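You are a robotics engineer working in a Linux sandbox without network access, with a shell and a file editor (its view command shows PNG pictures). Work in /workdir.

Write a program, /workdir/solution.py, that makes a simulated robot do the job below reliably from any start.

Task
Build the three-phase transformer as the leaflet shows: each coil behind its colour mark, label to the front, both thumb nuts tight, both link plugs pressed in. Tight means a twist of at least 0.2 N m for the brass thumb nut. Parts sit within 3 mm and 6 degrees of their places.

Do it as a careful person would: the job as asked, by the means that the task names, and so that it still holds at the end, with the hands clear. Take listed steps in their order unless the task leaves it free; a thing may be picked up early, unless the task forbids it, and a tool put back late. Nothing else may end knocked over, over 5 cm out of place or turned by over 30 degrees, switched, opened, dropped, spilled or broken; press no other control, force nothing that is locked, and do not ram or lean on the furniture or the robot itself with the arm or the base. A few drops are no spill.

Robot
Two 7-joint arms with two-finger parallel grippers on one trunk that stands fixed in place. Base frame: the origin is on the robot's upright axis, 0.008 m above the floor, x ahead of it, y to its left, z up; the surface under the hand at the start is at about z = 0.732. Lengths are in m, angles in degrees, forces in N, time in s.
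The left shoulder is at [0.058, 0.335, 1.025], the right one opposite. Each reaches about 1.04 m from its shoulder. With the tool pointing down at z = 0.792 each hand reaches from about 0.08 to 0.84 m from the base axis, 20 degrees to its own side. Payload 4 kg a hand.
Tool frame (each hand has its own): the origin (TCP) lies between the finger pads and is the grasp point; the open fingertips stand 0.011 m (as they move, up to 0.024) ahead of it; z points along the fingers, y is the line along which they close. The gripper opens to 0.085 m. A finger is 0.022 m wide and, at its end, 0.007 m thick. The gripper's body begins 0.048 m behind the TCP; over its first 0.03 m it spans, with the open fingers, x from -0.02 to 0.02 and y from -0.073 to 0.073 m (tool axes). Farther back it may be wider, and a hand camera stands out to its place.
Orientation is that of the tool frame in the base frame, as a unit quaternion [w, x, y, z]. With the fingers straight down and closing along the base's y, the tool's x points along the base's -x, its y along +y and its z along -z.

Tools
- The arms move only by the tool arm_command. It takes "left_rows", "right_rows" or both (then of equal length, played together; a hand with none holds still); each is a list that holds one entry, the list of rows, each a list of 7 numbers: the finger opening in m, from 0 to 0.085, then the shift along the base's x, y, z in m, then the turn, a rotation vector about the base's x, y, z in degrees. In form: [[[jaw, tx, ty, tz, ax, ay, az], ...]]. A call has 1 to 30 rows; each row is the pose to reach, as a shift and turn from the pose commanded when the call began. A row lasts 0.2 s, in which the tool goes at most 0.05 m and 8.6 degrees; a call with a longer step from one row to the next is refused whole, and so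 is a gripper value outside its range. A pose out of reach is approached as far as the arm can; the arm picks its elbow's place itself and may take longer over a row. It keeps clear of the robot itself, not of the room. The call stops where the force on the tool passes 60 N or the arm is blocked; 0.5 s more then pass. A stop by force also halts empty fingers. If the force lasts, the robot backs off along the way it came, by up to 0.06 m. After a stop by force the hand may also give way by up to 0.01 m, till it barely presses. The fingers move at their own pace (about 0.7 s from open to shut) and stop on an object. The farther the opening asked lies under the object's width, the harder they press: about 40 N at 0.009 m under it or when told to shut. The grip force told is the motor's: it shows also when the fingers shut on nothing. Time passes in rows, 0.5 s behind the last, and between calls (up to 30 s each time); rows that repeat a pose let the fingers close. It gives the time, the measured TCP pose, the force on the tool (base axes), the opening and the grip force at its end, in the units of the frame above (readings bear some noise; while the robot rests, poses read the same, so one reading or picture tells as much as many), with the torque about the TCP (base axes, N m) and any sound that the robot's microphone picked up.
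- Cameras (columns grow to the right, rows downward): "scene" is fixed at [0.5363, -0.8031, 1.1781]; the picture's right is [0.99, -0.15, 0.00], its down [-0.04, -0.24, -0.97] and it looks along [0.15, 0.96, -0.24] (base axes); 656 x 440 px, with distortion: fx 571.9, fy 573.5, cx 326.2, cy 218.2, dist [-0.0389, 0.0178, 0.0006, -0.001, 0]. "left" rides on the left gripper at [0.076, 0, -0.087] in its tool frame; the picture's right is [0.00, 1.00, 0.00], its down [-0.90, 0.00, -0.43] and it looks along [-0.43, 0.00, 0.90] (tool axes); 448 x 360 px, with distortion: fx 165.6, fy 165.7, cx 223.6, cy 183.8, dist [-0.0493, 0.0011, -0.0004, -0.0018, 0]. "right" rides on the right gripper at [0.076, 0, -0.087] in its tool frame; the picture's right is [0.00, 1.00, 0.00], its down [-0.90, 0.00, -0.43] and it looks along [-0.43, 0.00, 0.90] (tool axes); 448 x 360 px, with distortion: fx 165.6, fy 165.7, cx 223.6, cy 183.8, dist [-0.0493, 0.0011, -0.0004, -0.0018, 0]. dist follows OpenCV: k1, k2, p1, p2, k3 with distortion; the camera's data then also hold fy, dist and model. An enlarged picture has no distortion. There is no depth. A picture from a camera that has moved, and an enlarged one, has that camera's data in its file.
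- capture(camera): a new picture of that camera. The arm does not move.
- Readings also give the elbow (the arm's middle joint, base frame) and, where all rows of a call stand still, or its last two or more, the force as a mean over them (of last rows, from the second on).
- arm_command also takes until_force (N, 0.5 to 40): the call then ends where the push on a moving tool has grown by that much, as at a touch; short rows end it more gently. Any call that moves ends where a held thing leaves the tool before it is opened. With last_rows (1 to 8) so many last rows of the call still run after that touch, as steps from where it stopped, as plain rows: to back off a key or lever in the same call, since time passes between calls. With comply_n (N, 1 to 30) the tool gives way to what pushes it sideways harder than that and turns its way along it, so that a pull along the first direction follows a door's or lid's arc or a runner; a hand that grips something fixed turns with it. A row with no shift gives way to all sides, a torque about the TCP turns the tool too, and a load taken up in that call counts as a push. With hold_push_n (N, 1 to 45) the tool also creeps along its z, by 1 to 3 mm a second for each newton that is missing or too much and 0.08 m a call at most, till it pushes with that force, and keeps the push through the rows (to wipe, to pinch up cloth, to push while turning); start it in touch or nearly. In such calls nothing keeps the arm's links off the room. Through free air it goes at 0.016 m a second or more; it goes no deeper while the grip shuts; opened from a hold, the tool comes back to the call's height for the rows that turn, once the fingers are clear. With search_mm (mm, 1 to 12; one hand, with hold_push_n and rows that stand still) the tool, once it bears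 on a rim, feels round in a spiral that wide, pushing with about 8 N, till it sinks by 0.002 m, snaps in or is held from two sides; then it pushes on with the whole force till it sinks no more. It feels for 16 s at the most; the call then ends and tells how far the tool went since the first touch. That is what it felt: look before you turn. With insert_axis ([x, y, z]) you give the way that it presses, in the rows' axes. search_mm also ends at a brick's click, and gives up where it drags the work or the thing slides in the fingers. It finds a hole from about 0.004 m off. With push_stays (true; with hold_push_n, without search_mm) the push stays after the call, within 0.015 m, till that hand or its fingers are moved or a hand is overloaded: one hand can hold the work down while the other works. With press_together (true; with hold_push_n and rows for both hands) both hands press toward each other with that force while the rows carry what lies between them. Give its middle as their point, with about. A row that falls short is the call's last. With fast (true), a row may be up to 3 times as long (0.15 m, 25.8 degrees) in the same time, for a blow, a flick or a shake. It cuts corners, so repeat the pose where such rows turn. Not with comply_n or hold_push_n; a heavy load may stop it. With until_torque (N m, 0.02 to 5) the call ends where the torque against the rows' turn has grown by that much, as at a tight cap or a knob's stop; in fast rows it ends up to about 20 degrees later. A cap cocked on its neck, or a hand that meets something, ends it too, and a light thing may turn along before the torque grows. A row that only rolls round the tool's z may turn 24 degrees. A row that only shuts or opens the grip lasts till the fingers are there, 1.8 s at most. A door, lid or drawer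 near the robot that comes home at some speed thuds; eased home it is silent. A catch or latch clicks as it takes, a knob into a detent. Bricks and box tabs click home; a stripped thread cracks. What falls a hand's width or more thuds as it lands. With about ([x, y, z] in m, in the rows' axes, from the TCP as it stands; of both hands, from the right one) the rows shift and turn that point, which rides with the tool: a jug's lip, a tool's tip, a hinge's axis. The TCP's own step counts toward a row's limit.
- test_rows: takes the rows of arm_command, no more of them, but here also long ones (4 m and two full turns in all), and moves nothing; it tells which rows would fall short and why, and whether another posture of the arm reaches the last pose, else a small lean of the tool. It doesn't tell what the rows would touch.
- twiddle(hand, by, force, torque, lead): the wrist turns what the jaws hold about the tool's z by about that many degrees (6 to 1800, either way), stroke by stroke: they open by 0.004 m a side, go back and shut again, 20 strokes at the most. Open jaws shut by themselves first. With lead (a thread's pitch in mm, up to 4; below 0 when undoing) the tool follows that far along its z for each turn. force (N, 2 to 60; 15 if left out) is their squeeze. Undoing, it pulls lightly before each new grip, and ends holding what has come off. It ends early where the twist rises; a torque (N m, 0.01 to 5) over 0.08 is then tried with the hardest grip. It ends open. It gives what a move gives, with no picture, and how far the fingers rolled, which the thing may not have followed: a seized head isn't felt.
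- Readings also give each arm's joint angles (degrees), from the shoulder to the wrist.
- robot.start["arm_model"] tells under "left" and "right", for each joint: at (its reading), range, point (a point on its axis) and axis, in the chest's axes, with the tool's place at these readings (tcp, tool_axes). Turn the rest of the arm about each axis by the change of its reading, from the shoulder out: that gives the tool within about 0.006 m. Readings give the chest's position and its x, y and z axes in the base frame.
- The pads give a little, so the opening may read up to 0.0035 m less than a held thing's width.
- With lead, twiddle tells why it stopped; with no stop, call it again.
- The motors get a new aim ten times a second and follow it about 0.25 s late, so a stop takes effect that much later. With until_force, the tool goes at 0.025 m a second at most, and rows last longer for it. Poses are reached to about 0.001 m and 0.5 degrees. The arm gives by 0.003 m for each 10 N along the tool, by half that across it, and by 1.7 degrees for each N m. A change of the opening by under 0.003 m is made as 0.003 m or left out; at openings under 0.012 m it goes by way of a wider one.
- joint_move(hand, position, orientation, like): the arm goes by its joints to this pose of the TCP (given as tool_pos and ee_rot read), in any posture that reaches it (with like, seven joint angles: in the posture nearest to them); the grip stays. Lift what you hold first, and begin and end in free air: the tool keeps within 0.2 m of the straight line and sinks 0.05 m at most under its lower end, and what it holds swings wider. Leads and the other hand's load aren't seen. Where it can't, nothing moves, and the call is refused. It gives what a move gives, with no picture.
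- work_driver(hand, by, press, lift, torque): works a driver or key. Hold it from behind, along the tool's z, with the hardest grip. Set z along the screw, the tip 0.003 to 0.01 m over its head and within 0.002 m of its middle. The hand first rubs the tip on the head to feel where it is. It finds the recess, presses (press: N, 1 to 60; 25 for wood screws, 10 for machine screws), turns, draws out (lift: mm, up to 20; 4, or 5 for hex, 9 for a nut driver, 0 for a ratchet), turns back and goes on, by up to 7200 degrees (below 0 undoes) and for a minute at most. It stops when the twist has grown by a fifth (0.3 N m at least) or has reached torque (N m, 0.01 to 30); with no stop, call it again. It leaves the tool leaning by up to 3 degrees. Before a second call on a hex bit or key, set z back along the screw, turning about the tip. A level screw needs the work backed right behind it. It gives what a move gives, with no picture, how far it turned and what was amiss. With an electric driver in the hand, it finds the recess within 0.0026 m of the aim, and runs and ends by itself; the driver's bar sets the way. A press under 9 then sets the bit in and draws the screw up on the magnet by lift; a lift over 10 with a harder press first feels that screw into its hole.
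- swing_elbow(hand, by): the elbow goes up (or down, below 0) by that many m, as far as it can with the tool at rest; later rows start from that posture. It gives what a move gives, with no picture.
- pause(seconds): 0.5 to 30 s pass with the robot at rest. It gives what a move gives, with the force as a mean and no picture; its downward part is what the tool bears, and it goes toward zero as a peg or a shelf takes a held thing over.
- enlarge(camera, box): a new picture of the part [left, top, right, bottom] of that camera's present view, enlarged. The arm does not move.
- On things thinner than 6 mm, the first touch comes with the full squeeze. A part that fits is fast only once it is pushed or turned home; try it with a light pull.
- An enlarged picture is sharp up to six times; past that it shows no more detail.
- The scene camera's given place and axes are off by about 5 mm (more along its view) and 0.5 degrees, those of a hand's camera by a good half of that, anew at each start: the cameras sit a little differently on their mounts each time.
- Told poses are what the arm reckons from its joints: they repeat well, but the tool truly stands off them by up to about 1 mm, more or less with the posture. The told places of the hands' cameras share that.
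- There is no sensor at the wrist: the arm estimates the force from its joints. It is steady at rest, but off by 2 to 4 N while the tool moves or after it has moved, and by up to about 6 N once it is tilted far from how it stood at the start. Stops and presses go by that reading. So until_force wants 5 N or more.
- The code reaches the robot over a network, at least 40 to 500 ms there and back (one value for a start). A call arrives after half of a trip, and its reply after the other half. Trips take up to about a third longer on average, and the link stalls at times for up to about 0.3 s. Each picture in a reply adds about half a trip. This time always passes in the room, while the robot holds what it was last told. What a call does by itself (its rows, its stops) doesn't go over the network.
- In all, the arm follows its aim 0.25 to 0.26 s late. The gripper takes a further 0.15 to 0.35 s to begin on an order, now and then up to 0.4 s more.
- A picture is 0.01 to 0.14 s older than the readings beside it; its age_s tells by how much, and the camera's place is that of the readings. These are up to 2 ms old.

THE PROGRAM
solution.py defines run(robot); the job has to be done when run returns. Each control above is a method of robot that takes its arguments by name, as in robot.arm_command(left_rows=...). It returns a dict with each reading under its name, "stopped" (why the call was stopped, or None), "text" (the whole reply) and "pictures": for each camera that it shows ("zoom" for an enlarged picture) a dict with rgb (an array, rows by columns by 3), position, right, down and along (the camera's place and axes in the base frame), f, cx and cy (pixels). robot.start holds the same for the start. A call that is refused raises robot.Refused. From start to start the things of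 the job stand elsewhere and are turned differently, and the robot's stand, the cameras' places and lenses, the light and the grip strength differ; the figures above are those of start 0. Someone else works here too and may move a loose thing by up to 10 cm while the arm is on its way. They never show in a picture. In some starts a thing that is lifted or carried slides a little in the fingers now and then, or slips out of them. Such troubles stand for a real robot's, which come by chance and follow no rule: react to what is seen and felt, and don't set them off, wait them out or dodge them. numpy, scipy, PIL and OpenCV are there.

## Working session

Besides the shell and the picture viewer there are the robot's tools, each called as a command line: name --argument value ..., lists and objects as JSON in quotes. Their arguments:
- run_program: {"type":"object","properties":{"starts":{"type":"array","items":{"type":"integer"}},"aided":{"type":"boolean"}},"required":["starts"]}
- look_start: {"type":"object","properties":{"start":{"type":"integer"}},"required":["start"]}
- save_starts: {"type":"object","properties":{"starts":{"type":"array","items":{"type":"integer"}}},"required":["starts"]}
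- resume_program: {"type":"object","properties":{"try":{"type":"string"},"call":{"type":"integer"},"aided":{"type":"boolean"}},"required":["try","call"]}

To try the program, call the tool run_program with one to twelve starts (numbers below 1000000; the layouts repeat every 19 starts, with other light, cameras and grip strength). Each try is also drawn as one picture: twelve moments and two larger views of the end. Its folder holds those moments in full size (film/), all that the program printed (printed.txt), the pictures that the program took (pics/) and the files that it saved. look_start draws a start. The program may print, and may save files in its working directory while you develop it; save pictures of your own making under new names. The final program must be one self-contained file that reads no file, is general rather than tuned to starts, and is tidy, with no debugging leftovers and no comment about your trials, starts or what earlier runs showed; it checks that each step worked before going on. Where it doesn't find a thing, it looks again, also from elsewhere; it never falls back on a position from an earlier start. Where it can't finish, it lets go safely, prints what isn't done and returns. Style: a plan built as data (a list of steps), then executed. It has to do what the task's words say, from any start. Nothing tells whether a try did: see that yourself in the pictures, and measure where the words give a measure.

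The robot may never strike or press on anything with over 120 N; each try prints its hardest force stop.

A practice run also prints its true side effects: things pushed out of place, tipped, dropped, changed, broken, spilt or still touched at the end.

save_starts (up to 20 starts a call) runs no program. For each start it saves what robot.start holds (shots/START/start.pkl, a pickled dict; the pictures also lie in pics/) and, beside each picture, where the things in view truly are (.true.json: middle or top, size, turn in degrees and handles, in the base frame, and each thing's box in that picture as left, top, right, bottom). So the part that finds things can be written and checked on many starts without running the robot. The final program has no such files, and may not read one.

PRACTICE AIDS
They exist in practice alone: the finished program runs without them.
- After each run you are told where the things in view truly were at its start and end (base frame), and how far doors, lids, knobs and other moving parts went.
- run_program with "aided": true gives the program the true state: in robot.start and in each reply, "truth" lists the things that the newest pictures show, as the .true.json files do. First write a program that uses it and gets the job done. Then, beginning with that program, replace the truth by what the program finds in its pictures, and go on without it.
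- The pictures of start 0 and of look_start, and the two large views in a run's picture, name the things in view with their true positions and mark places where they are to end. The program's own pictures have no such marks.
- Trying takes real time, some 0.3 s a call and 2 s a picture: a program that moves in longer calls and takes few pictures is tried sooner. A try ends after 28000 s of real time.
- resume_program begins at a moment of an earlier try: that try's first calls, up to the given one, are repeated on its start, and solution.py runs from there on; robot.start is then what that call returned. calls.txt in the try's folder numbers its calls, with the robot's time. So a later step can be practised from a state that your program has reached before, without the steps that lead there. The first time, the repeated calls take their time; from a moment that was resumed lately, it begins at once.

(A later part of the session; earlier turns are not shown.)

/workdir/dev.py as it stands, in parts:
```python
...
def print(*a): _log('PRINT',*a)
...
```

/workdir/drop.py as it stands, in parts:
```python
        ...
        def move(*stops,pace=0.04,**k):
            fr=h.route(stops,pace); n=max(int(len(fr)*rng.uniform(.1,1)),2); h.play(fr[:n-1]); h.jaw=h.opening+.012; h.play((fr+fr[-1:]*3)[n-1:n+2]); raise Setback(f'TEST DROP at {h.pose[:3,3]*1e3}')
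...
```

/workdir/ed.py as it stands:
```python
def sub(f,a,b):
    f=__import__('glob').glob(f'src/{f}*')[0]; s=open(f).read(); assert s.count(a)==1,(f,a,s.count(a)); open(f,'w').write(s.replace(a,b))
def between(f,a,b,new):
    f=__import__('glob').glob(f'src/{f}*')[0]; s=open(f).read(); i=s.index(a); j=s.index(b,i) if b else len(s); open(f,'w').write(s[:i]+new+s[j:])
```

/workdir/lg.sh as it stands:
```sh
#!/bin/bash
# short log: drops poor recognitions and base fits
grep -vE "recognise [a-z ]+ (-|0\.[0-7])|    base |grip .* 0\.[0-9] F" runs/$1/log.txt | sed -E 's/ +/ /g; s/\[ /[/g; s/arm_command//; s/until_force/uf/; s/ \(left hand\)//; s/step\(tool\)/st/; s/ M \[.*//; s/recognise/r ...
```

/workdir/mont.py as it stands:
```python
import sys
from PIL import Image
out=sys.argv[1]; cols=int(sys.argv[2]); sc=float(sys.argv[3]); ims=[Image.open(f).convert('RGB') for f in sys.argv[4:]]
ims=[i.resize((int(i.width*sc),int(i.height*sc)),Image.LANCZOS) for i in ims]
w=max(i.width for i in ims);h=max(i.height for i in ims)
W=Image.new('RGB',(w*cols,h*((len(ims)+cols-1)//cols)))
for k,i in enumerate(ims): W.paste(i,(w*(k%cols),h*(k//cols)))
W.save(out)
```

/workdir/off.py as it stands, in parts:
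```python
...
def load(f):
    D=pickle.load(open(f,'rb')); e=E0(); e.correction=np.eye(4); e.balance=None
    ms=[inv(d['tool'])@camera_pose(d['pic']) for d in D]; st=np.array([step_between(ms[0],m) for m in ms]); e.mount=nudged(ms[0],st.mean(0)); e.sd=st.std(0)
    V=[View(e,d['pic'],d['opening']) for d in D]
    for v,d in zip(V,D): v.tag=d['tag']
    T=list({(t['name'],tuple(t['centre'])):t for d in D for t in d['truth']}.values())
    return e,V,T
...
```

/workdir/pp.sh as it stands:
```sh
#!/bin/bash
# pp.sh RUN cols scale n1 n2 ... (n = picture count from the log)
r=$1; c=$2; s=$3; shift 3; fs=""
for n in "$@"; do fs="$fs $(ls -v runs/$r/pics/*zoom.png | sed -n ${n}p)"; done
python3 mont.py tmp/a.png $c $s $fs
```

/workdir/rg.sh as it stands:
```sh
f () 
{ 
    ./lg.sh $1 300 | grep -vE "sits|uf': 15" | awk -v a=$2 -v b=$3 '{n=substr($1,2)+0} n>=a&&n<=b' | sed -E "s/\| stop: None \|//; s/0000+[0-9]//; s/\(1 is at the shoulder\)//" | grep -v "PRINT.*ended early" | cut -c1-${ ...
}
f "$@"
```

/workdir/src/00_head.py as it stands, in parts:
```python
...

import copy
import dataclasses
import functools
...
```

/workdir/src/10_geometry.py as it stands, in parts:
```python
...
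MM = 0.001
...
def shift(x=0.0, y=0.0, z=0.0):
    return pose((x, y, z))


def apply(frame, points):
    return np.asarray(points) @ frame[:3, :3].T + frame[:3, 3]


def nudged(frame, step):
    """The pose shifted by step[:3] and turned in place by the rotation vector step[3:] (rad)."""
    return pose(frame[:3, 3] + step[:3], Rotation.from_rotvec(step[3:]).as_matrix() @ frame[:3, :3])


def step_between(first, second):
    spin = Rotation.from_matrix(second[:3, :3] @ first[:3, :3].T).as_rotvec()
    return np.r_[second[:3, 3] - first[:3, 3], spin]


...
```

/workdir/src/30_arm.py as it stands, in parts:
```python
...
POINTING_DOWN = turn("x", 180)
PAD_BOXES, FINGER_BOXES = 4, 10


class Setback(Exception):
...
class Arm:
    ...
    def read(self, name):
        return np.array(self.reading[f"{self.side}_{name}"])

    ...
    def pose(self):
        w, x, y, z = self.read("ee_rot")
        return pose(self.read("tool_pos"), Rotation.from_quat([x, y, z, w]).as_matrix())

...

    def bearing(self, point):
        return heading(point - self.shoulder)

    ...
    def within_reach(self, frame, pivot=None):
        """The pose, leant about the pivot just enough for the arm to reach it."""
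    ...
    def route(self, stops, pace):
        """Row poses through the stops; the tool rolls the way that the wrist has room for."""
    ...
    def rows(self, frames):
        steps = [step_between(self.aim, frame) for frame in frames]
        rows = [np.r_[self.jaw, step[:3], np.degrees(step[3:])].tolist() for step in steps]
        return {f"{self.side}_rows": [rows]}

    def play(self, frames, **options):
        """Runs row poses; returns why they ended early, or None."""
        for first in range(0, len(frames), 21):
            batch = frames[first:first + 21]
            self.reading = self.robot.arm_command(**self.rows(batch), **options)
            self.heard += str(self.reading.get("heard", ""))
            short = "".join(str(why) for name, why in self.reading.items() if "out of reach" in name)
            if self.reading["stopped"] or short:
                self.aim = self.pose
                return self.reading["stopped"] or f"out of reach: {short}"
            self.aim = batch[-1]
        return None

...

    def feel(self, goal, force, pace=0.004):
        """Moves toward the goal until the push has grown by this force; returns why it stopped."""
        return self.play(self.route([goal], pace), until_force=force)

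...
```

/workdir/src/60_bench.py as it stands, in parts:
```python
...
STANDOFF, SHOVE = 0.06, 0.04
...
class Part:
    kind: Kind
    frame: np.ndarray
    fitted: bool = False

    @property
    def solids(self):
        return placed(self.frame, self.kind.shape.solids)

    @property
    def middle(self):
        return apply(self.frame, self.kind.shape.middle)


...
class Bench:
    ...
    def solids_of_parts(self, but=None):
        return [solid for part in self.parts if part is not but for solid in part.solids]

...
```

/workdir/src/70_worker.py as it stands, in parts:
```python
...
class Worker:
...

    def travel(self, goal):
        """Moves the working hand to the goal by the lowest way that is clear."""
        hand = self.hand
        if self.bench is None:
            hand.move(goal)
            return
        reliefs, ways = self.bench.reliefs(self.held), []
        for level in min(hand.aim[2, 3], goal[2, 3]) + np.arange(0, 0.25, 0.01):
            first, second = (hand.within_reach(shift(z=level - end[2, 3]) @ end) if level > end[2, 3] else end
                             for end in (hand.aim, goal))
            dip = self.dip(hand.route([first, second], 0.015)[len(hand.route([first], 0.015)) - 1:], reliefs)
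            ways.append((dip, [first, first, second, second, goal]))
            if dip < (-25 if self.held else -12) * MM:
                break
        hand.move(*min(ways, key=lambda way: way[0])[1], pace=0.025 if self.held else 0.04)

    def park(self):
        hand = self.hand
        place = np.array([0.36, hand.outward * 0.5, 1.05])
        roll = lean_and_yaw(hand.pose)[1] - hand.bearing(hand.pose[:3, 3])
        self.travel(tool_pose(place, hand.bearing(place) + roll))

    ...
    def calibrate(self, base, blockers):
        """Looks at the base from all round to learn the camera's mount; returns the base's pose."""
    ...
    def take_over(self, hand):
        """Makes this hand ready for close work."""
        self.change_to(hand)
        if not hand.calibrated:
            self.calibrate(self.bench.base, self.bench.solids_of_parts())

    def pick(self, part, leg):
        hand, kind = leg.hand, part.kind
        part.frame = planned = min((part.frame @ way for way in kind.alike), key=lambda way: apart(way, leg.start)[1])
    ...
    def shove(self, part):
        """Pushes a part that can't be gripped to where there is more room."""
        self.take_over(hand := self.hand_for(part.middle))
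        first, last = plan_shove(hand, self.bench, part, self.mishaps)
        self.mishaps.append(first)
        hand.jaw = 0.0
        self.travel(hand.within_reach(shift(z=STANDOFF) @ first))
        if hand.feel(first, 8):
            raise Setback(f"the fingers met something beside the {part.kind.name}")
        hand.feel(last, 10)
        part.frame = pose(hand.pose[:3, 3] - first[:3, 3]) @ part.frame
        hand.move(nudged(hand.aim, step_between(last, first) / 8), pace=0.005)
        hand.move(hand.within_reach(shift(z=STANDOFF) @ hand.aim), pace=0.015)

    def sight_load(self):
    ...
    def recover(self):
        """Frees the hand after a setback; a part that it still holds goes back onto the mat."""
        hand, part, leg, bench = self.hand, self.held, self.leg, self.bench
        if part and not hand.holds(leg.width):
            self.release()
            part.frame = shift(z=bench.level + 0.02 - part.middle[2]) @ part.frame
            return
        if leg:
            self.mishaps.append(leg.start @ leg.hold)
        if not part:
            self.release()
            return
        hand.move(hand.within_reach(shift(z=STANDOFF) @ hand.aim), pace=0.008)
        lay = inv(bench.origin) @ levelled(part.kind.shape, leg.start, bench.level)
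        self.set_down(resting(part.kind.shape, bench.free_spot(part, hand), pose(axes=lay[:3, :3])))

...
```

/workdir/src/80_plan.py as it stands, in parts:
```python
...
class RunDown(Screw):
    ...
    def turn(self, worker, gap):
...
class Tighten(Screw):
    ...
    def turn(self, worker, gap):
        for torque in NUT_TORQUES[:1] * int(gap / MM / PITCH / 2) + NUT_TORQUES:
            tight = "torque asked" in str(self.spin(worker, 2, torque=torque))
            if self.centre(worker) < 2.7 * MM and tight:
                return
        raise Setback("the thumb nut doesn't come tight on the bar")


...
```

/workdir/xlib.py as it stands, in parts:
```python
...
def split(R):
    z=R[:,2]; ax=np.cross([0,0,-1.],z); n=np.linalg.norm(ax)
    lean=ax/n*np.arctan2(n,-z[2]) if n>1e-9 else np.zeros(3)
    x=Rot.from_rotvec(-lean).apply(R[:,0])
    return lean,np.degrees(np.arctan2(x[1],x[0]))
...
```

```bash
cd /workdir && python3 - <<'EOF'
from ed import *
sub('30','''PAD_BOXES, FINGER_BOXES = 4, 10
''','''PAD_BOXES, FINGER_BOXES = 4, 10
EASY_POSTURE = [0, 0, 0, 120, 0, 15, 0]
''')
sub('30','''    def bearing(self, point):''','''    @property
    def twisted(self):
        """Whether the elbow has wandered or the wrist has flipped, which leaves the tool less room to turn."""
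        return np.abs(self.read("joint angles")[[2, 4]]).max() > 60

    def bearing(self, point):''')
sub('30','''    def play(self, frames, **options):''','''    def needs_other_posture(self, stops):
        """Whether the way through the stops would end at a joint's limit that another posture avoids."""
        frames = self.route(stops, 0.1)
        reply = self.robot.test_rows(**self.rows(frames[::-1][::len(frames) // 30 + 1][::-1]))
        return "another posture" in reply["text"]

    def play(self, frames, **options):''')
sub('30','''    def feel(self, goal, force, pace=0.004):''','''    def rise(self, height, pace=0.015):
        """Draws the tool straight up; against a joint's limit that takes several goes."""
        goal = self.within_reach(shift(z=height) @ self.aim)
        for _ in range(10):
            if "out of reach" not in str(self.play(self.route([goal, goal], pace))):
                break

    def untwist(self):
        """Takes the easy posture again, high up and with the wrist so straight that it can flip in place."""
        self.rise(max(1.05 - self.aim[2, 3], 0), pace=0.03)
        way = turn("z", 10 * self.outward)
        x, y, z, w = Rotation.from_matrix((way @ turn("y", -45) @ POINTING_DOWN)[:3, :3]).as_quat()
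        position = self.shoulder + apply(way, (0.49, 0, 0.05))
        for like in (self.read("joint angles").tolist(), EASY_POSTURE):
            with contextlib.suppress(self.robot.Refused):
                self.reading = self.robot.joint_move(hand=self.side, position=position.tolist(),
                                                     orientation=[w, x, y, z], like=like)
                self.aim = self.pose
        self.move(pose(self.shoulder) @ way @ shift(0.42, 0, 0.02) @ POINTING_DOWN)

    def feel(self, goal, force, pace=0.004):''')
sub('00','import copy\n','import contextlib\nimport copy\n')
between('70','    def travel(self, goal):','    def park(self):','''    def way_to(self, goal):
        """The stops of the lowest way that is clear."""
        if self.bench is None:
            return [goal]
        hand, reliefs, ways = self.hand, self.bench.reliefs(self.held), []
        for level in min(hand.aim[2, 3], goal[2, 3]) + np.arange(0, 0.25, 0.01):
            first, second = (hand.within_reach(shift(z=level - end[2, 3]) @ end) if level > end[2, 3] else end
                             for end in (hand.aim, goal))
            dip = self.dip(hand.route([first, second], 0.015)[len(hand.route([first], 0.015)) - 1:], reliefs)
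            ways.append((dip, [first, first, second, second, goal]))
            if dip < (-25 if self.held else -12) * MM:
                break
        return min(ways, key=lambda way: way[0])[1]

    def travel(self, goal):
        way = self.way_to(goal)
        if self.hand.needs_other_posture(way):
            self.hand.untwist()
            way = self.way_to(goal)
        self.hand.move(*way, pace=0.025 if self.held else 0.04)

''')
sub('70','''            self.calibrate(self.bench.base, self.bench.solids_of_parts())
''','''            self.calibrate(self.bench.base, self.bench.solids_of_parts())
        if hand.twisted:
            hand.untwist()
''')
sub('70','''        hand.move(nudged(hand.aim, step_between(last, first) / 8), pace=0.005)
        hand.move(hand.within_reach(shift(z=STANDOFF) @ hand.aim), pace=0.015)
''','''        hand.move(nudged(hand.aim, step_between(last, first) / 8), pace=0.005)
        hand.rise(STANDOFF)
''')
sub('70','''        hand.move(hand.within_reach(shift(z=STANDOFF) @ hand.aim), pace=0.015)
''','''        hand.rise(STANDOFF)
''')
sub('70','''        hand.move(hand.within_reach(shift(z=STANDOFF) @ hand.aim), pace=0.008)
''','''        hand.rise(STANDOFF, pace=0.008)
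''')
EOF
cat ed.py; grep -n "def park" -A6 src/70*; ./rg.sh 027_start12 30 95 200
```

```text
def sub(f,a,b):
    f=__import__('glob').glob(f'src/{f}*')[0]; s=open(f).read(); assert s.count(a)==1,(f,a,s.count(a)); open(f,'w').write(s.replace(a,b))
def between(f,a,b,new):
    f=__import__('glob').glob(f'src/{f}*')[0]; s=open(f).read(); i=s.index(a); j=s.index(b,i) if b else len(s); open(f,'w').write(s[:i]+new+s[j:])
51:    def park(self):
52-        hand = self.hand
53-        place = np.array([0.36, hand.outward * 0.5, 1.05])
54-        roll = lean_and_yaw(hand.pose)[1] - hand.bearing(hand.pose[:3, 3])
55-        self.travel(tool_pose(place, hand.bearing(place) + roll))
56-
57-    def change_to(self, hand):
[31 p15 t73] fol yellow coil 1.85 col 0.86 st [-0. -0.3 0.1 0. -0.1 -0. ] err [-0. 0.4 -0.6] dyaw -0 tilt 0/0
[34 p15 t81] grip 40.0 -> 51.3 42.8 F [-0.4 0.3 0.1]
[37 p15 t88] PRINT Could not put the yellow coil on its limb: TEST DROP at [640.6 366.5 933.8]
[55 p23 t128] survey
[91 p41 t216] PRINT Could not put the yellow coil on its limb: no loose yellow coil is in sight
```

```bash
cd /workdir && grep -E "recognise" runs/027_start12/log.txt | awk '{n=substr($1,2)+0} n>37&&n<92' | sed 's/  */ /g' | cut -c1-150 | awk '$7>0.5' | head -20; ./pp.sh 027_start12 2 0.9 16 17
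```

```text
[59 p25 t136] recognise yellow coil 0.61 col 0.34 at [637.5 422.9 778.3] err [ -1.5 17.9 -63.7] dyaw 84 tilt 180/25
[75 p33 t172] recognise yellow coil 0.57 col 0.03 at [913.7 400.8 764.4] err [274.7 -4.2 -77.6] dyaw 49 tilt 164/25
[75 p33 t172] recognise yellow coil 0.53 col 0.08 at [912.6 361.9 764.5] err [273.6 -43.1 -77.5] dyaw -44 tilt 167/25
```

View /workdir/tmp/a.png

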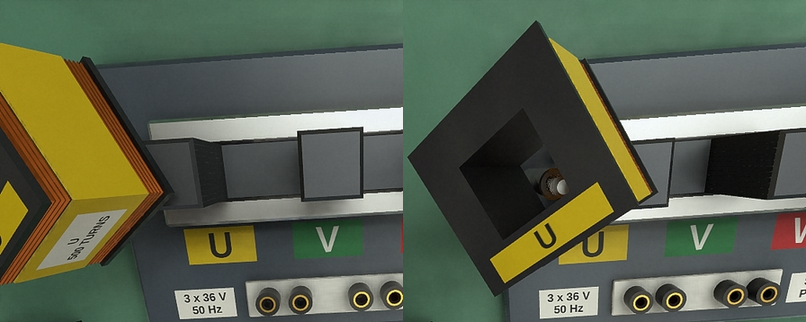

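```bash
cd /workdir && ./rg.sh 027_start4 354 440 190 | head -40; echo; ./rg.sh 027_start12 584 625 190 | head -20; ./pp.sh 027_start4 2 0.9 126 127 128 129
```

```text
[354 p125 t840] PRINT Could not put the clamp bar over the yoke: TEST DROP at [624.9 269.4 910.8]
[360 p127 t848] rec clamp bar 1.52 col 0.67 err [0.5 -0.1 -0.4] dyaw -0 tilt 180/180
[360 p127 t848] rec clamp bar 0.96 col 0.58 err [-11.5 6.5 8.4] dyaw 180 tilt 90/180
[364 p129 t859] fol clamp bar 1.58 col 0.77 st [0. 0. -0. -0. 0. -0.] err [0.5 -0.1 -0.4] dyaw -0 tilt 180/180
[364 p129 t859] leg NONE
[364 p129 t859] shove [703.9 182. 759.5] [693.6 220.7 759.5] part [671.5 302.9 739.6] 0.4s
[368 p129 t878]  {'uf': 10}  [694.4 220.9 759.5] F [-1.2, 1.2, 0.1]
[374 p131 t888] rec clamp bar 1.81 col 0.87 err [0.9 -0.3 -0.2] dyaw -0 tilt 180/180
[374 p131 t888] rec clamp bar 1.81 col 0.87 err [0.9 -0.3 -0.1] dyaw 180 tilt 180/180
[378 p133 t899] fol clamp bar 1.73 col 0.88 st [0. 0.1 -0.2 -0. 0. 0. ] err [0.9 -0.4 -0.3] dyaw 180 tilt 180/180
[378 p133 t899] leg NONE
[378 p133 t899] shove [599.3 448.8 759.6] [619.3 414.1 759.6] part [662.9 338.6 739.7] 0.4s
[381 p133 t913]  {'uf': 10}  [619.3 414.1 758.9] F [-1.1, 1.5, -0.2]
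[387 p135 t922] rec clamp bar 1.77 col 0.88 err [0.4 0.4 -0.1] dyaw 180 tilt 180/180
[387 p135 t922] rec clamp bar 1.77 col 0.88 err [0.4 0.4 0.5] dyaw 180 tilt 180/180
[391 p137 t933] fol clamp bar 1.70 col 0.88 st [0.1 0.1 -0.1 -0. 0. -0. ] err [0.4 0.3 -0.3] dyaw 180 tilt 180/180
[391 p137 t933] leg NONE
[391 p137 t933] shove [710.8 191.5 759.6] [700.4 230.2 759.6] part [678.4 312.3 739.7] 0.5s
[395 p137 t951]  {'uf': 10}  [700.5 230.7 759.3] F [-0.4, -1.2, -0.4]
[401 p139 t961] rec clamp bar 1.80 col 0.88 err [-9.4 36.1 -0.1] dyaw -2 tilt 180/180
[405 p141 t970] fol clamp bar 1.71 col 0.88 st [0. 0.1 -0.1 -0. -0. -0. ] err [-9.2 36. -0.3] dyaw -2 tilt 180/180
[405 p141 t970] leg NONE
[405 p141 t970] shove [606.2 456.3 759.5] [626.2 421.7 759.5] part [668.8 348. 739.7] 0.5s
[408 p141 t984]  {'uf': 10}  [626.1 422.2 759.5] F [-1.2, 1.3, 0.7]
[414 p143 t993] rec clamp bar 1.80 col 0.96 err [0.7 -0.2 -0.2] dyaw 180 tilt 180/180
[414 p143 t993] rec clamp bar 1.26 col 0.93 err [-5.6 2.9 8.4] dyaw -0 tilt 90/180
[418 p145 t1004] fol clamp bar 1.71 col 0.93 st [0. 0. 0.1 0. -0. -0. ] err [0.7 -0.4 -0.5] dyaw 180 tilt 180/180
[418 p145 t1004] leg NONE
[418 p145 t1004] shove [705.9 227.6 759.4] [695.5 266.2 759.4] part [673.7 347.6 739.5] 0.5s
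[422 p145 t1022]  {'uf': 10}  [695.6 266.3 759.1] F [-0.8, 0.1, -0.4]
[428 p147 t1032] rec clamp bar 1.81 col 0.89 err [-8. 35.8 -0.1] dyaw -1 tilt 180/180
[428 p147 t1032] rec clamp bar 1.82 col 0.89 err [-8. 35.9 0.3] dyaw -1 tilt 180/180
[432 p149 t1043] fol clamp bar 1.72 col 0.91 st [0. 0. -0.1 -0. -0. -0. ] err [-7.9 35.7 -0.4] dyaw -1 tilt 180/180
[432 p149 t1043] leg NONE
[432 p149 t1043] shove [697.2 263.8 759.5] [686.8 302.4 759.5] part [665.1 383.7 739.6] 0.5s
[436 p149 t1061]  {'uf': 10}  [686.4 303.5 759. ] F [-0.5, 0.1, 0.3]
[438 p149 t1064] PRINT Could not put the clamp bar over the yoke: the clamp bar doesn't come to sit in its place

[584 p250 t1385] PRINT Could not put the clamp bar over the yoke: TEST DROP at [647.4 309.2 918.1]
[590 p252 t1396] rec clamp bar 1.75 col 0.91 err [1.6 0.1 0.1] dyaw 0 tilt 180/180
[590 p252 t1396] rec clamp bar 1.75 col 0.91 err [1.7 0.1 0.2] dyaw -180 tilt 180/180
[594 p254 t1408] fol clamp bar 1.81 col 0.95 st [0. 0. 0.6 0. -0. 0. ] err [0.9 0. -0.4] dyaw -180 tilt 180/180
[594 p254 t1408] leg NONE
[594 p254 t1408] shove [508.9 95.9 758.5] [508.9 135.9 758.5] part [508.9 221. 738.6] 0.4s
[597 p254 t1426]  {'uf': 10}  [508.9 136.4 758.7] F [1.0, -0.9, 0.9]
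[603 p256 t1437] rec clamp bar 1.98 col 0.99 err [1.3 -0.4 0.6] dyaw -0 tilt 180/180
[603 p256 t1437] rec clamp bar 1.98 col 0.99 err [1.2 -0.3 1.4] dyaw -0 tilt 180/180
[607 p258 t1450] fol clamp bar 1.88 col 0.98 st [0. 0. -0.1 -0. 0. -0. ] err [1.2 -0.3 0.3] dyaw -0 tilt 180/180
[607 p258 t1450] leg NONE
[607 p258 t1450] shove [541.1 136.1 759.2] [530.7 174.8 759.2] part [508.2 258.7 739.3] 0.5s
[611 p258 t1468]  {'uf': 10}  [531.1 174.6 758.8] F [1.7, -1.0, 1.4]
[618 p260 t1481] rec clamp bar 1.97 col 0.99 err [0.5 -0. 0.7] dyaw 0 tilt 180/180
[622 p262 t1491] fol clamp bar 1.88 col 0.98 st [0. 0. -0.2 -0. 0. -0. ] err [0.5 0. 0.4] dyaw 0 tilt 180/180
[622 p262 t1491] leg NONE
[622 p262 t1491] shove [499.5 162. 759.3] [499.5 202. 759.3] part [499.5 287. 739.4] 0.5s
[625 p262 t1508]  {'uf': 10}  [499.3 202.7 759. ] F [1.6, -0.5, 0.6]
```

View /workdir/tmp/a.png

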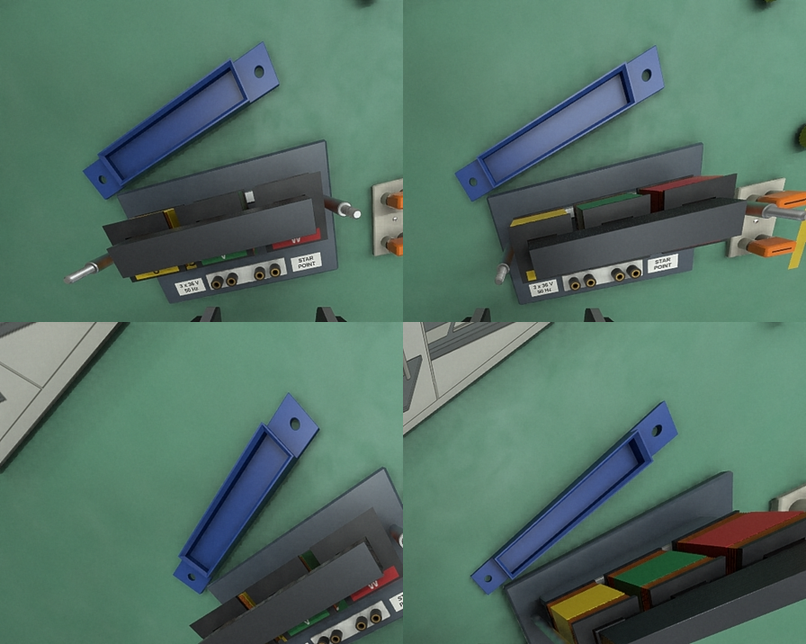

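```bash
cd /workdir && ./rg.sh 027_start13 417 442 190 | head -24; echo; ./rg.sh 027_start4 1028 1040 190 | head -10; python3 mont.py tmp/a.png 3 0.9 $(ls -v runs/027_start13/pics/*zoom.png | sed -n '145p;147p;149p') $(ls -v runs/027_start4/pics/*zoom.png | sed -n '352p;353p;355p')
```

```text
[417 p144 t1059]  {}  {'heard': 'thud'} [529.8 247.2 918.2] F [2.2, -1.5, 0.5]
[417 p144 t1059] PRINT Could not press the left plug in: TEST DROP at [529.8 247.2 918.2]
[424 p146 t1073] rec plug 1.54 col 0.91 err [-0.5 -0.5 0.1] dyaw 1 tilt 90/65
[424 p146 t1073] rec plug 1.54 col 0.91 err [-0.5 -0.5 0.1] dyaw -179 tilt 90/65
[424 p146 t1073] rec plug 1.77 col 0.88 err [0.1 -0.2 0. ] dyaw 180 tilt 66/65
[428 p148 t1089] fol plug 1.00 col 0.50 st [-1.3 0.5 -0. 0. 0. -0.2] err [-1.2 -0.4 1. ] dyaw -180 tilt 90/65
[428 p148 t1089] leg left via [373.1 247.1 746.4] tilt 90 tips [0. -3.3 17.5] w 0.031 | pick lean 17 roll 18 tipped 0 | put lean 8 roll -66 5.0s
[430 p149 t1101] fol plug 1.05 col 0.16 st [-0. 0. 0.1 -0. 0.3 -0. ] err [0.1 -0.3 0.8] dyaw -180 tilt 65/65
[430 p149 t1101] PRINT Could not press the left plug in: the link plug has moved
[436 p151 t1111] rec plug 1.69 col 0.82 err [0.1 -0. 0.5] dyaw -180 tilt 66/65
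[440 p153 t1126] fol plug 0.97 col 0.48 st [-1.3 -0. 0.4 -0. 0. 0.3] err [-0.9 0.3 0.2] dyaw 180 tilt 90/65
[440 p153 t1126] leg left via [373.1 247.1 746.4] tilt 90 tips [0. -3.3 17.5] w 0.031 | pick lean 17 roll 18 tipped 0 | put lean 8 roll -66 5.0s
[442 p154 t1138] fol plug 1.01 col 0.15 st [-0.3 0.1 -0.1 0.1 1.2 0.1] err [-0. -0.2 0.6] dyaw -180 tilt 64/65
[442 p154 t1138] PRINT Could not press the left plug in: the link plug has moved

[1028 p351 t2923]  {}  {'heard': 'thud'} [550.3 164. 922.8] F [-0.6, 0.2, 0.1]
[1028 p351 t2923] PRINT Could not press the left plug in: TEST DROP at [550.3 164. 922.8]
[1034 p353 t2933] rec plug 1.71 col 0.96 err [13. 105.6 -6.3] dyaw 113 tilt 90/0
[1034 p353 t2933] rec plug 1.71 col 0.96 err [13. 105.6 -6.3] dyaw -67 tilt 90/0
[1034 p353 t2933] rec plug 1.71 col 0.96 err [13. 105.6 -6.4] dyaw 113 tilt 90/0
[1038 p355 t2947] fol plug 1.61 col 0.86 st [-0. 0. -0. 0. 0. 0.1] err [12.9 105.7 -6.5] dyaw 112 tilt 90/0
[1038 p355 t2947] leg NONE
[1038 p355 t2947] PRINT Could not press the left plug in: there is no way to take the link plug
```

View /workdir/tmp/a.png

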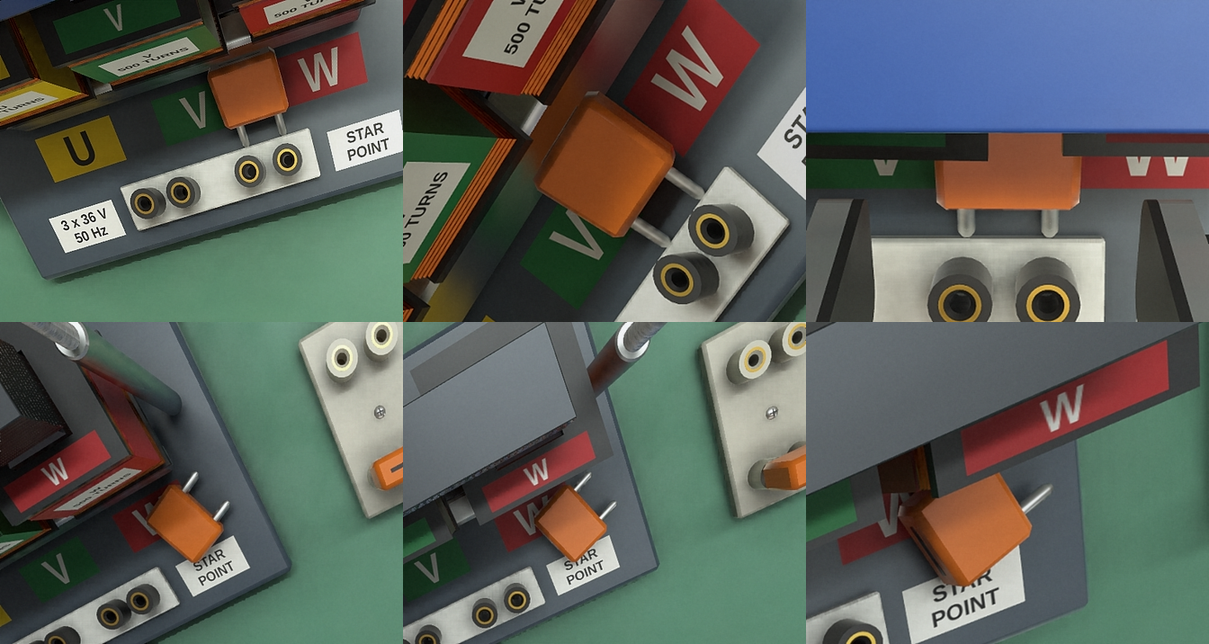

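```bash
cd /workdir && ./rg.sh 027_start2 448 596 170 | grep -v "rec nut 0" | head -30; echo; ./rg.sh 027_start4 885 1000 170 | grep -v "rec nut 0"| head -30; python3 mont.py tmp/a.png 4 0.8 $(ls -v runs/027_start2/pics/*zoom.png | sed -n '169p;170p;236p;237p') $(ls -v runs/027_start4/pics/*zoom.png | sed -n '290p;291p;324p;341p')
```

```text
[448 p168 t1114]  {}  {'heard': 'thud'} [705.2 54.5 925.2] F [2.6, -0.4, -0.7]
[448 p168 t1114] PRINT Could not put the right nut on its stud: TEST DROP at [705.2 54.5 925.2]
[466 p176 t1164] survey
[474 p180 t1201] rec nut 1.02 col 0.84 err [153.5 -159.1 24.6] dyaw 126 tilt 23/180
[482 p184 t1259] rec nut 1.12 col 0.72 err [75.6 -357.9 3.7] dyaw -162 tilt 116/180
[494 p190 t1332] rec nut 1.34 col 0.97 err [-35.9 -36.5 -103.9] dyaw -75 tilt 90/0
[494 p190 t1332] rec nut 1.34 col 0.98 err [-34.5 -34.8 -102.2] dyaw -91 tilt 90/0
[494 p190 t1332] rec nut 1.56 col 0.77 err [-69. -18.5 -110.6] dyaw 78 tilt 80/0
[498 p192 t1360] fol nut 0.69 col 0.30 st [2.1 1.5 0.1 0. -0. -1.1] err [-67.1 -19.6 -111. ] dyaw 78 tilt 90/0
[502 p194 t1373] rec nut 1.10 col 0.82 err [-36.9 -29. -107.8] dyaw -105 tilt 74/0
[502 p194 t1373] rec nut 1.21 col 0.77 err [-71.6 -18.6 -112. ] dyaw 75 tilt 90/0
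[502 p194 t1373] rec nut 1.03 col 0.79 err [-35.3 -31. -95.1] dyaw 58 tilt 141/0
[506 p196 t1401] fol nut 0.76 col 0.44 st [0. 0.4 -0. 0. -0. -0.1] err [-71.6 -18.9 -112.7] dyaw 75 tilt 90/0
[510 p198 t1413] rec nut 1.22 col 0.91 err [-34.4 -33.5 -99.1] dyaw -128 tilt 90/0
[510 p198 t1413] rec nut 1.20 col 0.71 err [-68.2 -18.7 -108.9] dyaw 75 tilt 97/0
[510 p198 t1413] rec nut 1.22 col 0.91 err [-34.4 -33.5 -99.9] dyaw -128 tilt 90/0
[514 p200 t1442] fol nut 0.63 col 0.44 st [-0.2 0. -0.1 -0. 0. 0.5] err [-39.1 -31.8 -101. ] dyaw -128 tilt 90/0
[514 p200 t1442] PRINT Could not put the right nut on its stud: no loose thumb nut is in sight
[524 p204 t1480] rec nut 1.09 col 0.80 err [151.3 -230.3 30.5] dyaw 122 tilt 27/180
[524 p204 t1480] rec nut 1.01 col 0.78 err [150.9 -295.9 29.2] dyaw -168 tilt 27/180
[524 p204 t1480] rec nut 1.05 col 0.90 err [152.8 -162.6 27. ] dyaw -144 tilt 0/180
[524 p204 t1480] rec nut 1.11 col 0.81 err [151.1 -229.9 29.9] dyaw -72 tilt 26/180
[528 p206 t1510] rec nut 1.11 col 0.69 err [76.9 -357.5 4.9] dyaw 29 tilt 116/180
[528 p206 t1510] rec nut 1.04 col 0.88 err [151.4 -230.2 31.1] dyaw -102 tilt 0/180
[541 p212 t1558] survey
[561 p222 t1657] rec nut 1.05 col 0.86 err [150.2 -159.8 24.8] dyaw -111 tilt 22/180
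[565 p224 t1690] rec nut 1.27 col 0.88 err [-33.7 -35.8 -106.8] dyaw -54 tilt 47/0
[565 p224 t1690] rec nut 1.33 col 0.90 err [-35.7 -41. -108.6] dyaw -97 tilt 90/0
[565 p224 t1690] rec nut 1.34 col 0.76 err [-69.5 -16.6 -113.8] dyaw 75 tilt 80/0
[569 p226 t1715] fol nut 0.65 col 0.26 st [2.1 0.9 -0.3 -0. -0. 0.3] err [-67.4 -19.6 -113.1] dyaw 75 tilt 90/0

[885 p289 t2251]  {} | stop: row 9: the held thing left the tool | [342.6 225.2 820.6] F [1.2, 0.4, 0.5]
[887 p289 t2254]  {}  {'heard': 'thud'} [342.2 225.4 880.7] F [1.8, 0.9, -0.7]
[903 p297 t2282] survey
[915 p303 t2345] rec nut 1.08 col 0.86 err [110.4 -58.5 29.2] dyaw 45 tilt 0/0
[927 p309 t2424] rec nut 1.34 col 0.92 err [-102.7 272.7 17.4] dyaw 172 tilt 90/0
[927 p309 t2424] rec nut 1.26 col 0.84 err [-102.4 270. 17.1] dyaw -5 tilt 90/0
[927 p309 t2424] rec nut 1.41 col 0.70 err [-138. 292.6 18.3] dyaw -7 tilt 79/0
[931 p311 t2456] fol nut 0.54 col 0.15 st [2.4 0.7 -0.6 -0. 0. -3.6] err [-140.6 291.2 18.3] dyaw -3 tilt 90/0
[939 p315 t2498] rec nut 1.02 col 0.80 err [-216.1 210. 19. ] dyaw 98 tilt 90/0
[939 p315 t2498] rec nut 1.07 col 0.82 err [-216.2 201.8 19.4] dyaw -100 tilt 90/0
[943 p317 t2528] PRINT Could not put the right nut on its stud: no loose thumb nut is in sight
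[949 p319 t2557] rec nut 1.02 col 0.71 err [111.5 -58.5 31.8] dyaw 159 tilt 37/0
[949 p319 t2557] rec nut 1.01 col 0.73 err [116.8 -123.2 29.6] dyaw 119 tilt 26/0
[953 p321 t2590] rec nut 1.05 col 0.74 err [116.3 -124.1 31.3] dyaw 24 tilt 28/0
[953 p321 t2590] rec nut 1.14 col 0.78 err [109.9 -59.4 32.7] dyaw -96 tilt 22/0
[957 p323 t2626] fol nut 0.94 col 0.68 st [0.2 -0.6 -0. 0. -0. 0. ] err [110.4 -58.6 32.1] dyaw -95 tilt 0/0
[957 p323 t2626] leg left last tips [-0. 2.1 2.8] w 0.026 | pick lean 16 roll 52 tipped 105 | put lean 15 roll 144 3.9s
[959 p324 t2642] fol nut 0.67 col 0.48 st [-0.2 0.4 0.3 0.3 -0.6 0.1] err [110. -59.4 31.9] dyaw 12 tilt 22/0
[959 p324 t2642] PRINT Could not put the right nut on its stud: the thumb nut has moved
[965 p326 t2654] rec nut 1.01 col 0.76 err [110. -58. 29.4] dyaw 96 tilt 0/0
[977 p332 t2701] survey
[981 p334 t2710] rec nut 1.02 col 0.68 err [117.5 -122.8 30.6] dyaw 84 tilt 28/0
[981 p334 t2710] rec nut 1.07 col 0.86 err [110.5 -58.3 29. ] dyaw 164 tilt 0/0
[985 p336 t2736] rec nut 1.02 col 0.71 err [111.3 -59. 31.2] dyaw -15 tilt 37/0
[989 p338 t2764] rec nut 1.10 col 0.86 err [125.3 -188.7 29.5] dyaw -33 tilt 14/0
[989 p338 t2764] rec nut 1.07 col 0.62 err [58.5 -259.6 4.8] dyaw -81 tilt 117/0
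[989 p338 t2764] rec nut 1.17 col 0.88 err [118.7 -124.1 29.3] dyaw 131 tilt 22/0
[993 p340 t2796] fol nut 1.08 col 0.83 st [-1.4 0.2 -0.5 0. 0. 0. ] err [117.3 -123.4 29.3] dyaw 129 tilt 0/0
[993 p340 t2796] leg left last tips [-0. 3.1 3.1] w 0.026 | pick lean 23 roll -22 tipped 165 | put lean 22 roll 159 3.6s
[995 p341 t2812] fol nut 1.06 col 0.81 st [0.6 0.3 -0. 0. -0.1 0. ] err [117.4 -124.1 29.5] dyaw -66 tilt 0/0
```

View /workdir/tmp/a.png

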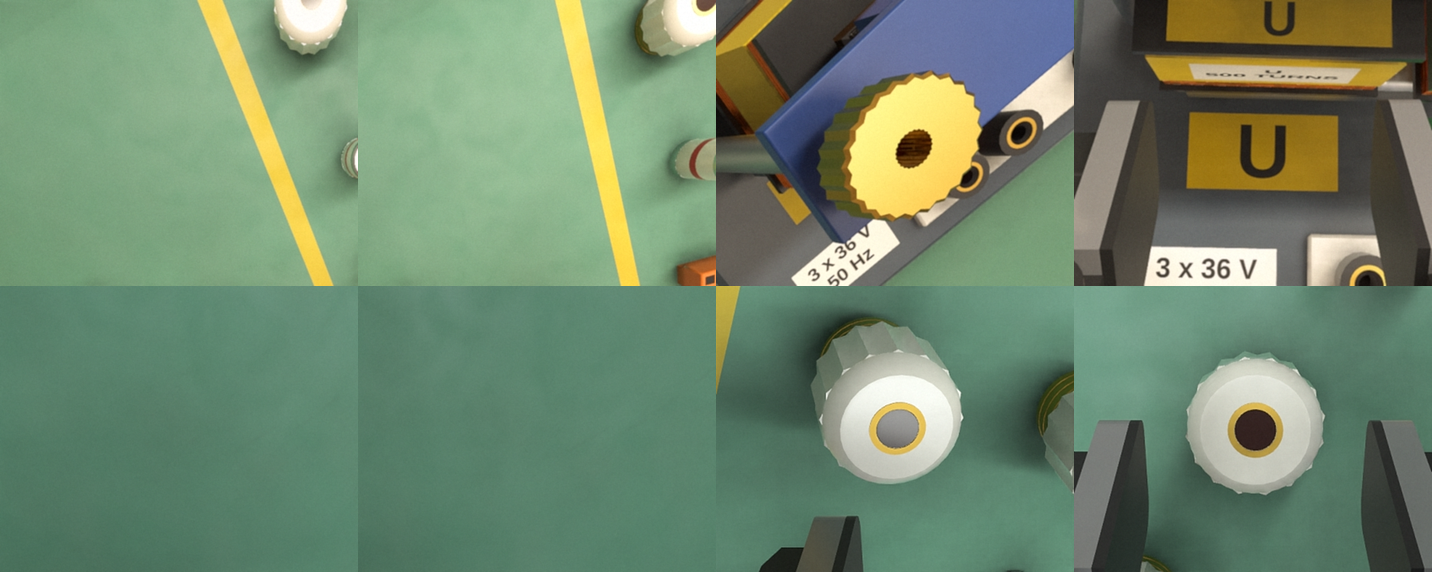

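```bash
cd /workdir && python3 - <<'EOF'
import pickle,glob,numpy as np
for run,lo,hi in (('027_start2',448,800),('027_start4',885,1020)):
    seen=None
    for f in sorted(glob.glob(f'runs/{run}/rec_*.pkl')):
        n=int(f.split('_')[-2])
        if lo<=n<=hi:
            d=pickle.load(open(f,'rb')); t=[(x['centre'],x['tilt']) for x in d['truth'].get('brass thumb nut',[])]
            if t!=seen: print(run,n,t); seen=t
EOF
./pp.sh 027_start2 3 1.1 171 172 173 174 175 176; cat off.py
```

```text
027_start2 454 [([0.591, 0.129, 0.744], 180), ([0.607, 0.359, 0.873], 0)]
027_start4 907 [([0.753, 0.115, 0.74], 0), ([0.641, 0.04, 0.74], 0)]
import glob,pickle,time
exec(''.join(open(f).read()+'\n\n' for f in sorted(glob.glob('src/[0-6]*.py'))))
from PIL import Image
np.set_printoptions(precision=2,suppress=True,linewidth=200)
class E0: pass
def load(f):
    D=pickle.load(open(f,'rb')); e=E0(); e.correction=np.eye(4); e.balance=None
    ms=[inv(d['tool'])@camera_pose(d['pic']) for d in D]; st=np.array([step_between(ms[0],m) for m in ms]); e.mount=nudged(ms[0],st.mean(0)); e.sd=st.std(0)
    V=[View(e,d['pic'],d['opening']) for d in D]
    for v,d in zip(V,D): v.tag=d['tag']
    T=list({(t['name'],tuple(t['centre'])):t for d in D for t in d['truth']}.values())
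    return e,V,T
def tp(t): return pose([*t['centre'][:2],t['foot_top_z'][0]])@turn('z',t['yaw'])
def mmdeg(s): return np.r_[s[:3]*1e3,np.degrees(s[3:])]
def overlay(v,items,sc=1.0,blockers=()):
    im=cv2.resize(v.rgb,None,fx=sc,fy=sc,interpolation=cv2.INTER_CUBIC)
    for shape,f in items:
        eye=v.camera[:3,3]; P=apply(f,shape.outline(apply(inv(f),eye))[:,:3]); P=P[~hidden(eye,P,placed(f,shape.solids),-0.00025)&~hidden(eye,P,v.hand+list(blockers))]
        for q in v.project(P):
            if abs(q).max()<2000: cv2.circle(im,tuple(int(round(w*16)) for w in (q+.5)*sc-.5),13,(255,0,255),-1,cv2.LINE_AA,4)
    return im
def sheet(ims,cols,name='tmp/a.png',sc=1):
    ims=[cv2.resize(i,None,fx=sc,fy=sc,interpolation=cv2.INTER_AREA) for i in ims]
    while len(ims)%cols: ims.append(ims[0]*0)
    Image.fromarray(np.vstack([np.hstack(ims[i:i+cols]) for i in range(0,len(ims),cols)])).save(name)
KINDS={'iron yoke':IRON_YOKE,'clamp bar':CLAMP_BAR,'brass thumb nut':THUMB_NUT,'link plug':LINK_PLUG}|{c+' coil':COILS[c] for c in LIMB_X}
def ready(f):
    e,V,T=load(f); b=tp([t for t in T if t['name']=='transformer base'][0]); e.tint=mat_tint([v.rgb for v in V[:6]])
    return e,V,T,fit_mount([v for v in V if v.tag=='base'],e,b,[])
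def undump(f):
    d=pickle.load(open(f,'rb')); e=E0(); e.__dict__.update(d['eye'])
    d['views']=[View(e,dict(rgb=v['rgb'],f=v['focus'],cx=v['centre'][0]+.5,cy=v['centre'][1]+.5,position=v['told'][:3,3],right=v['told'][:3,0],down=v['told'][:3,1],along=v['told'][:3,2]),v['opening']) for v in d['views']]
    d['K']={k.name:k for k in [*KINDS.values(),PLUG_HOLDER]}[d['kind']]; return d
```

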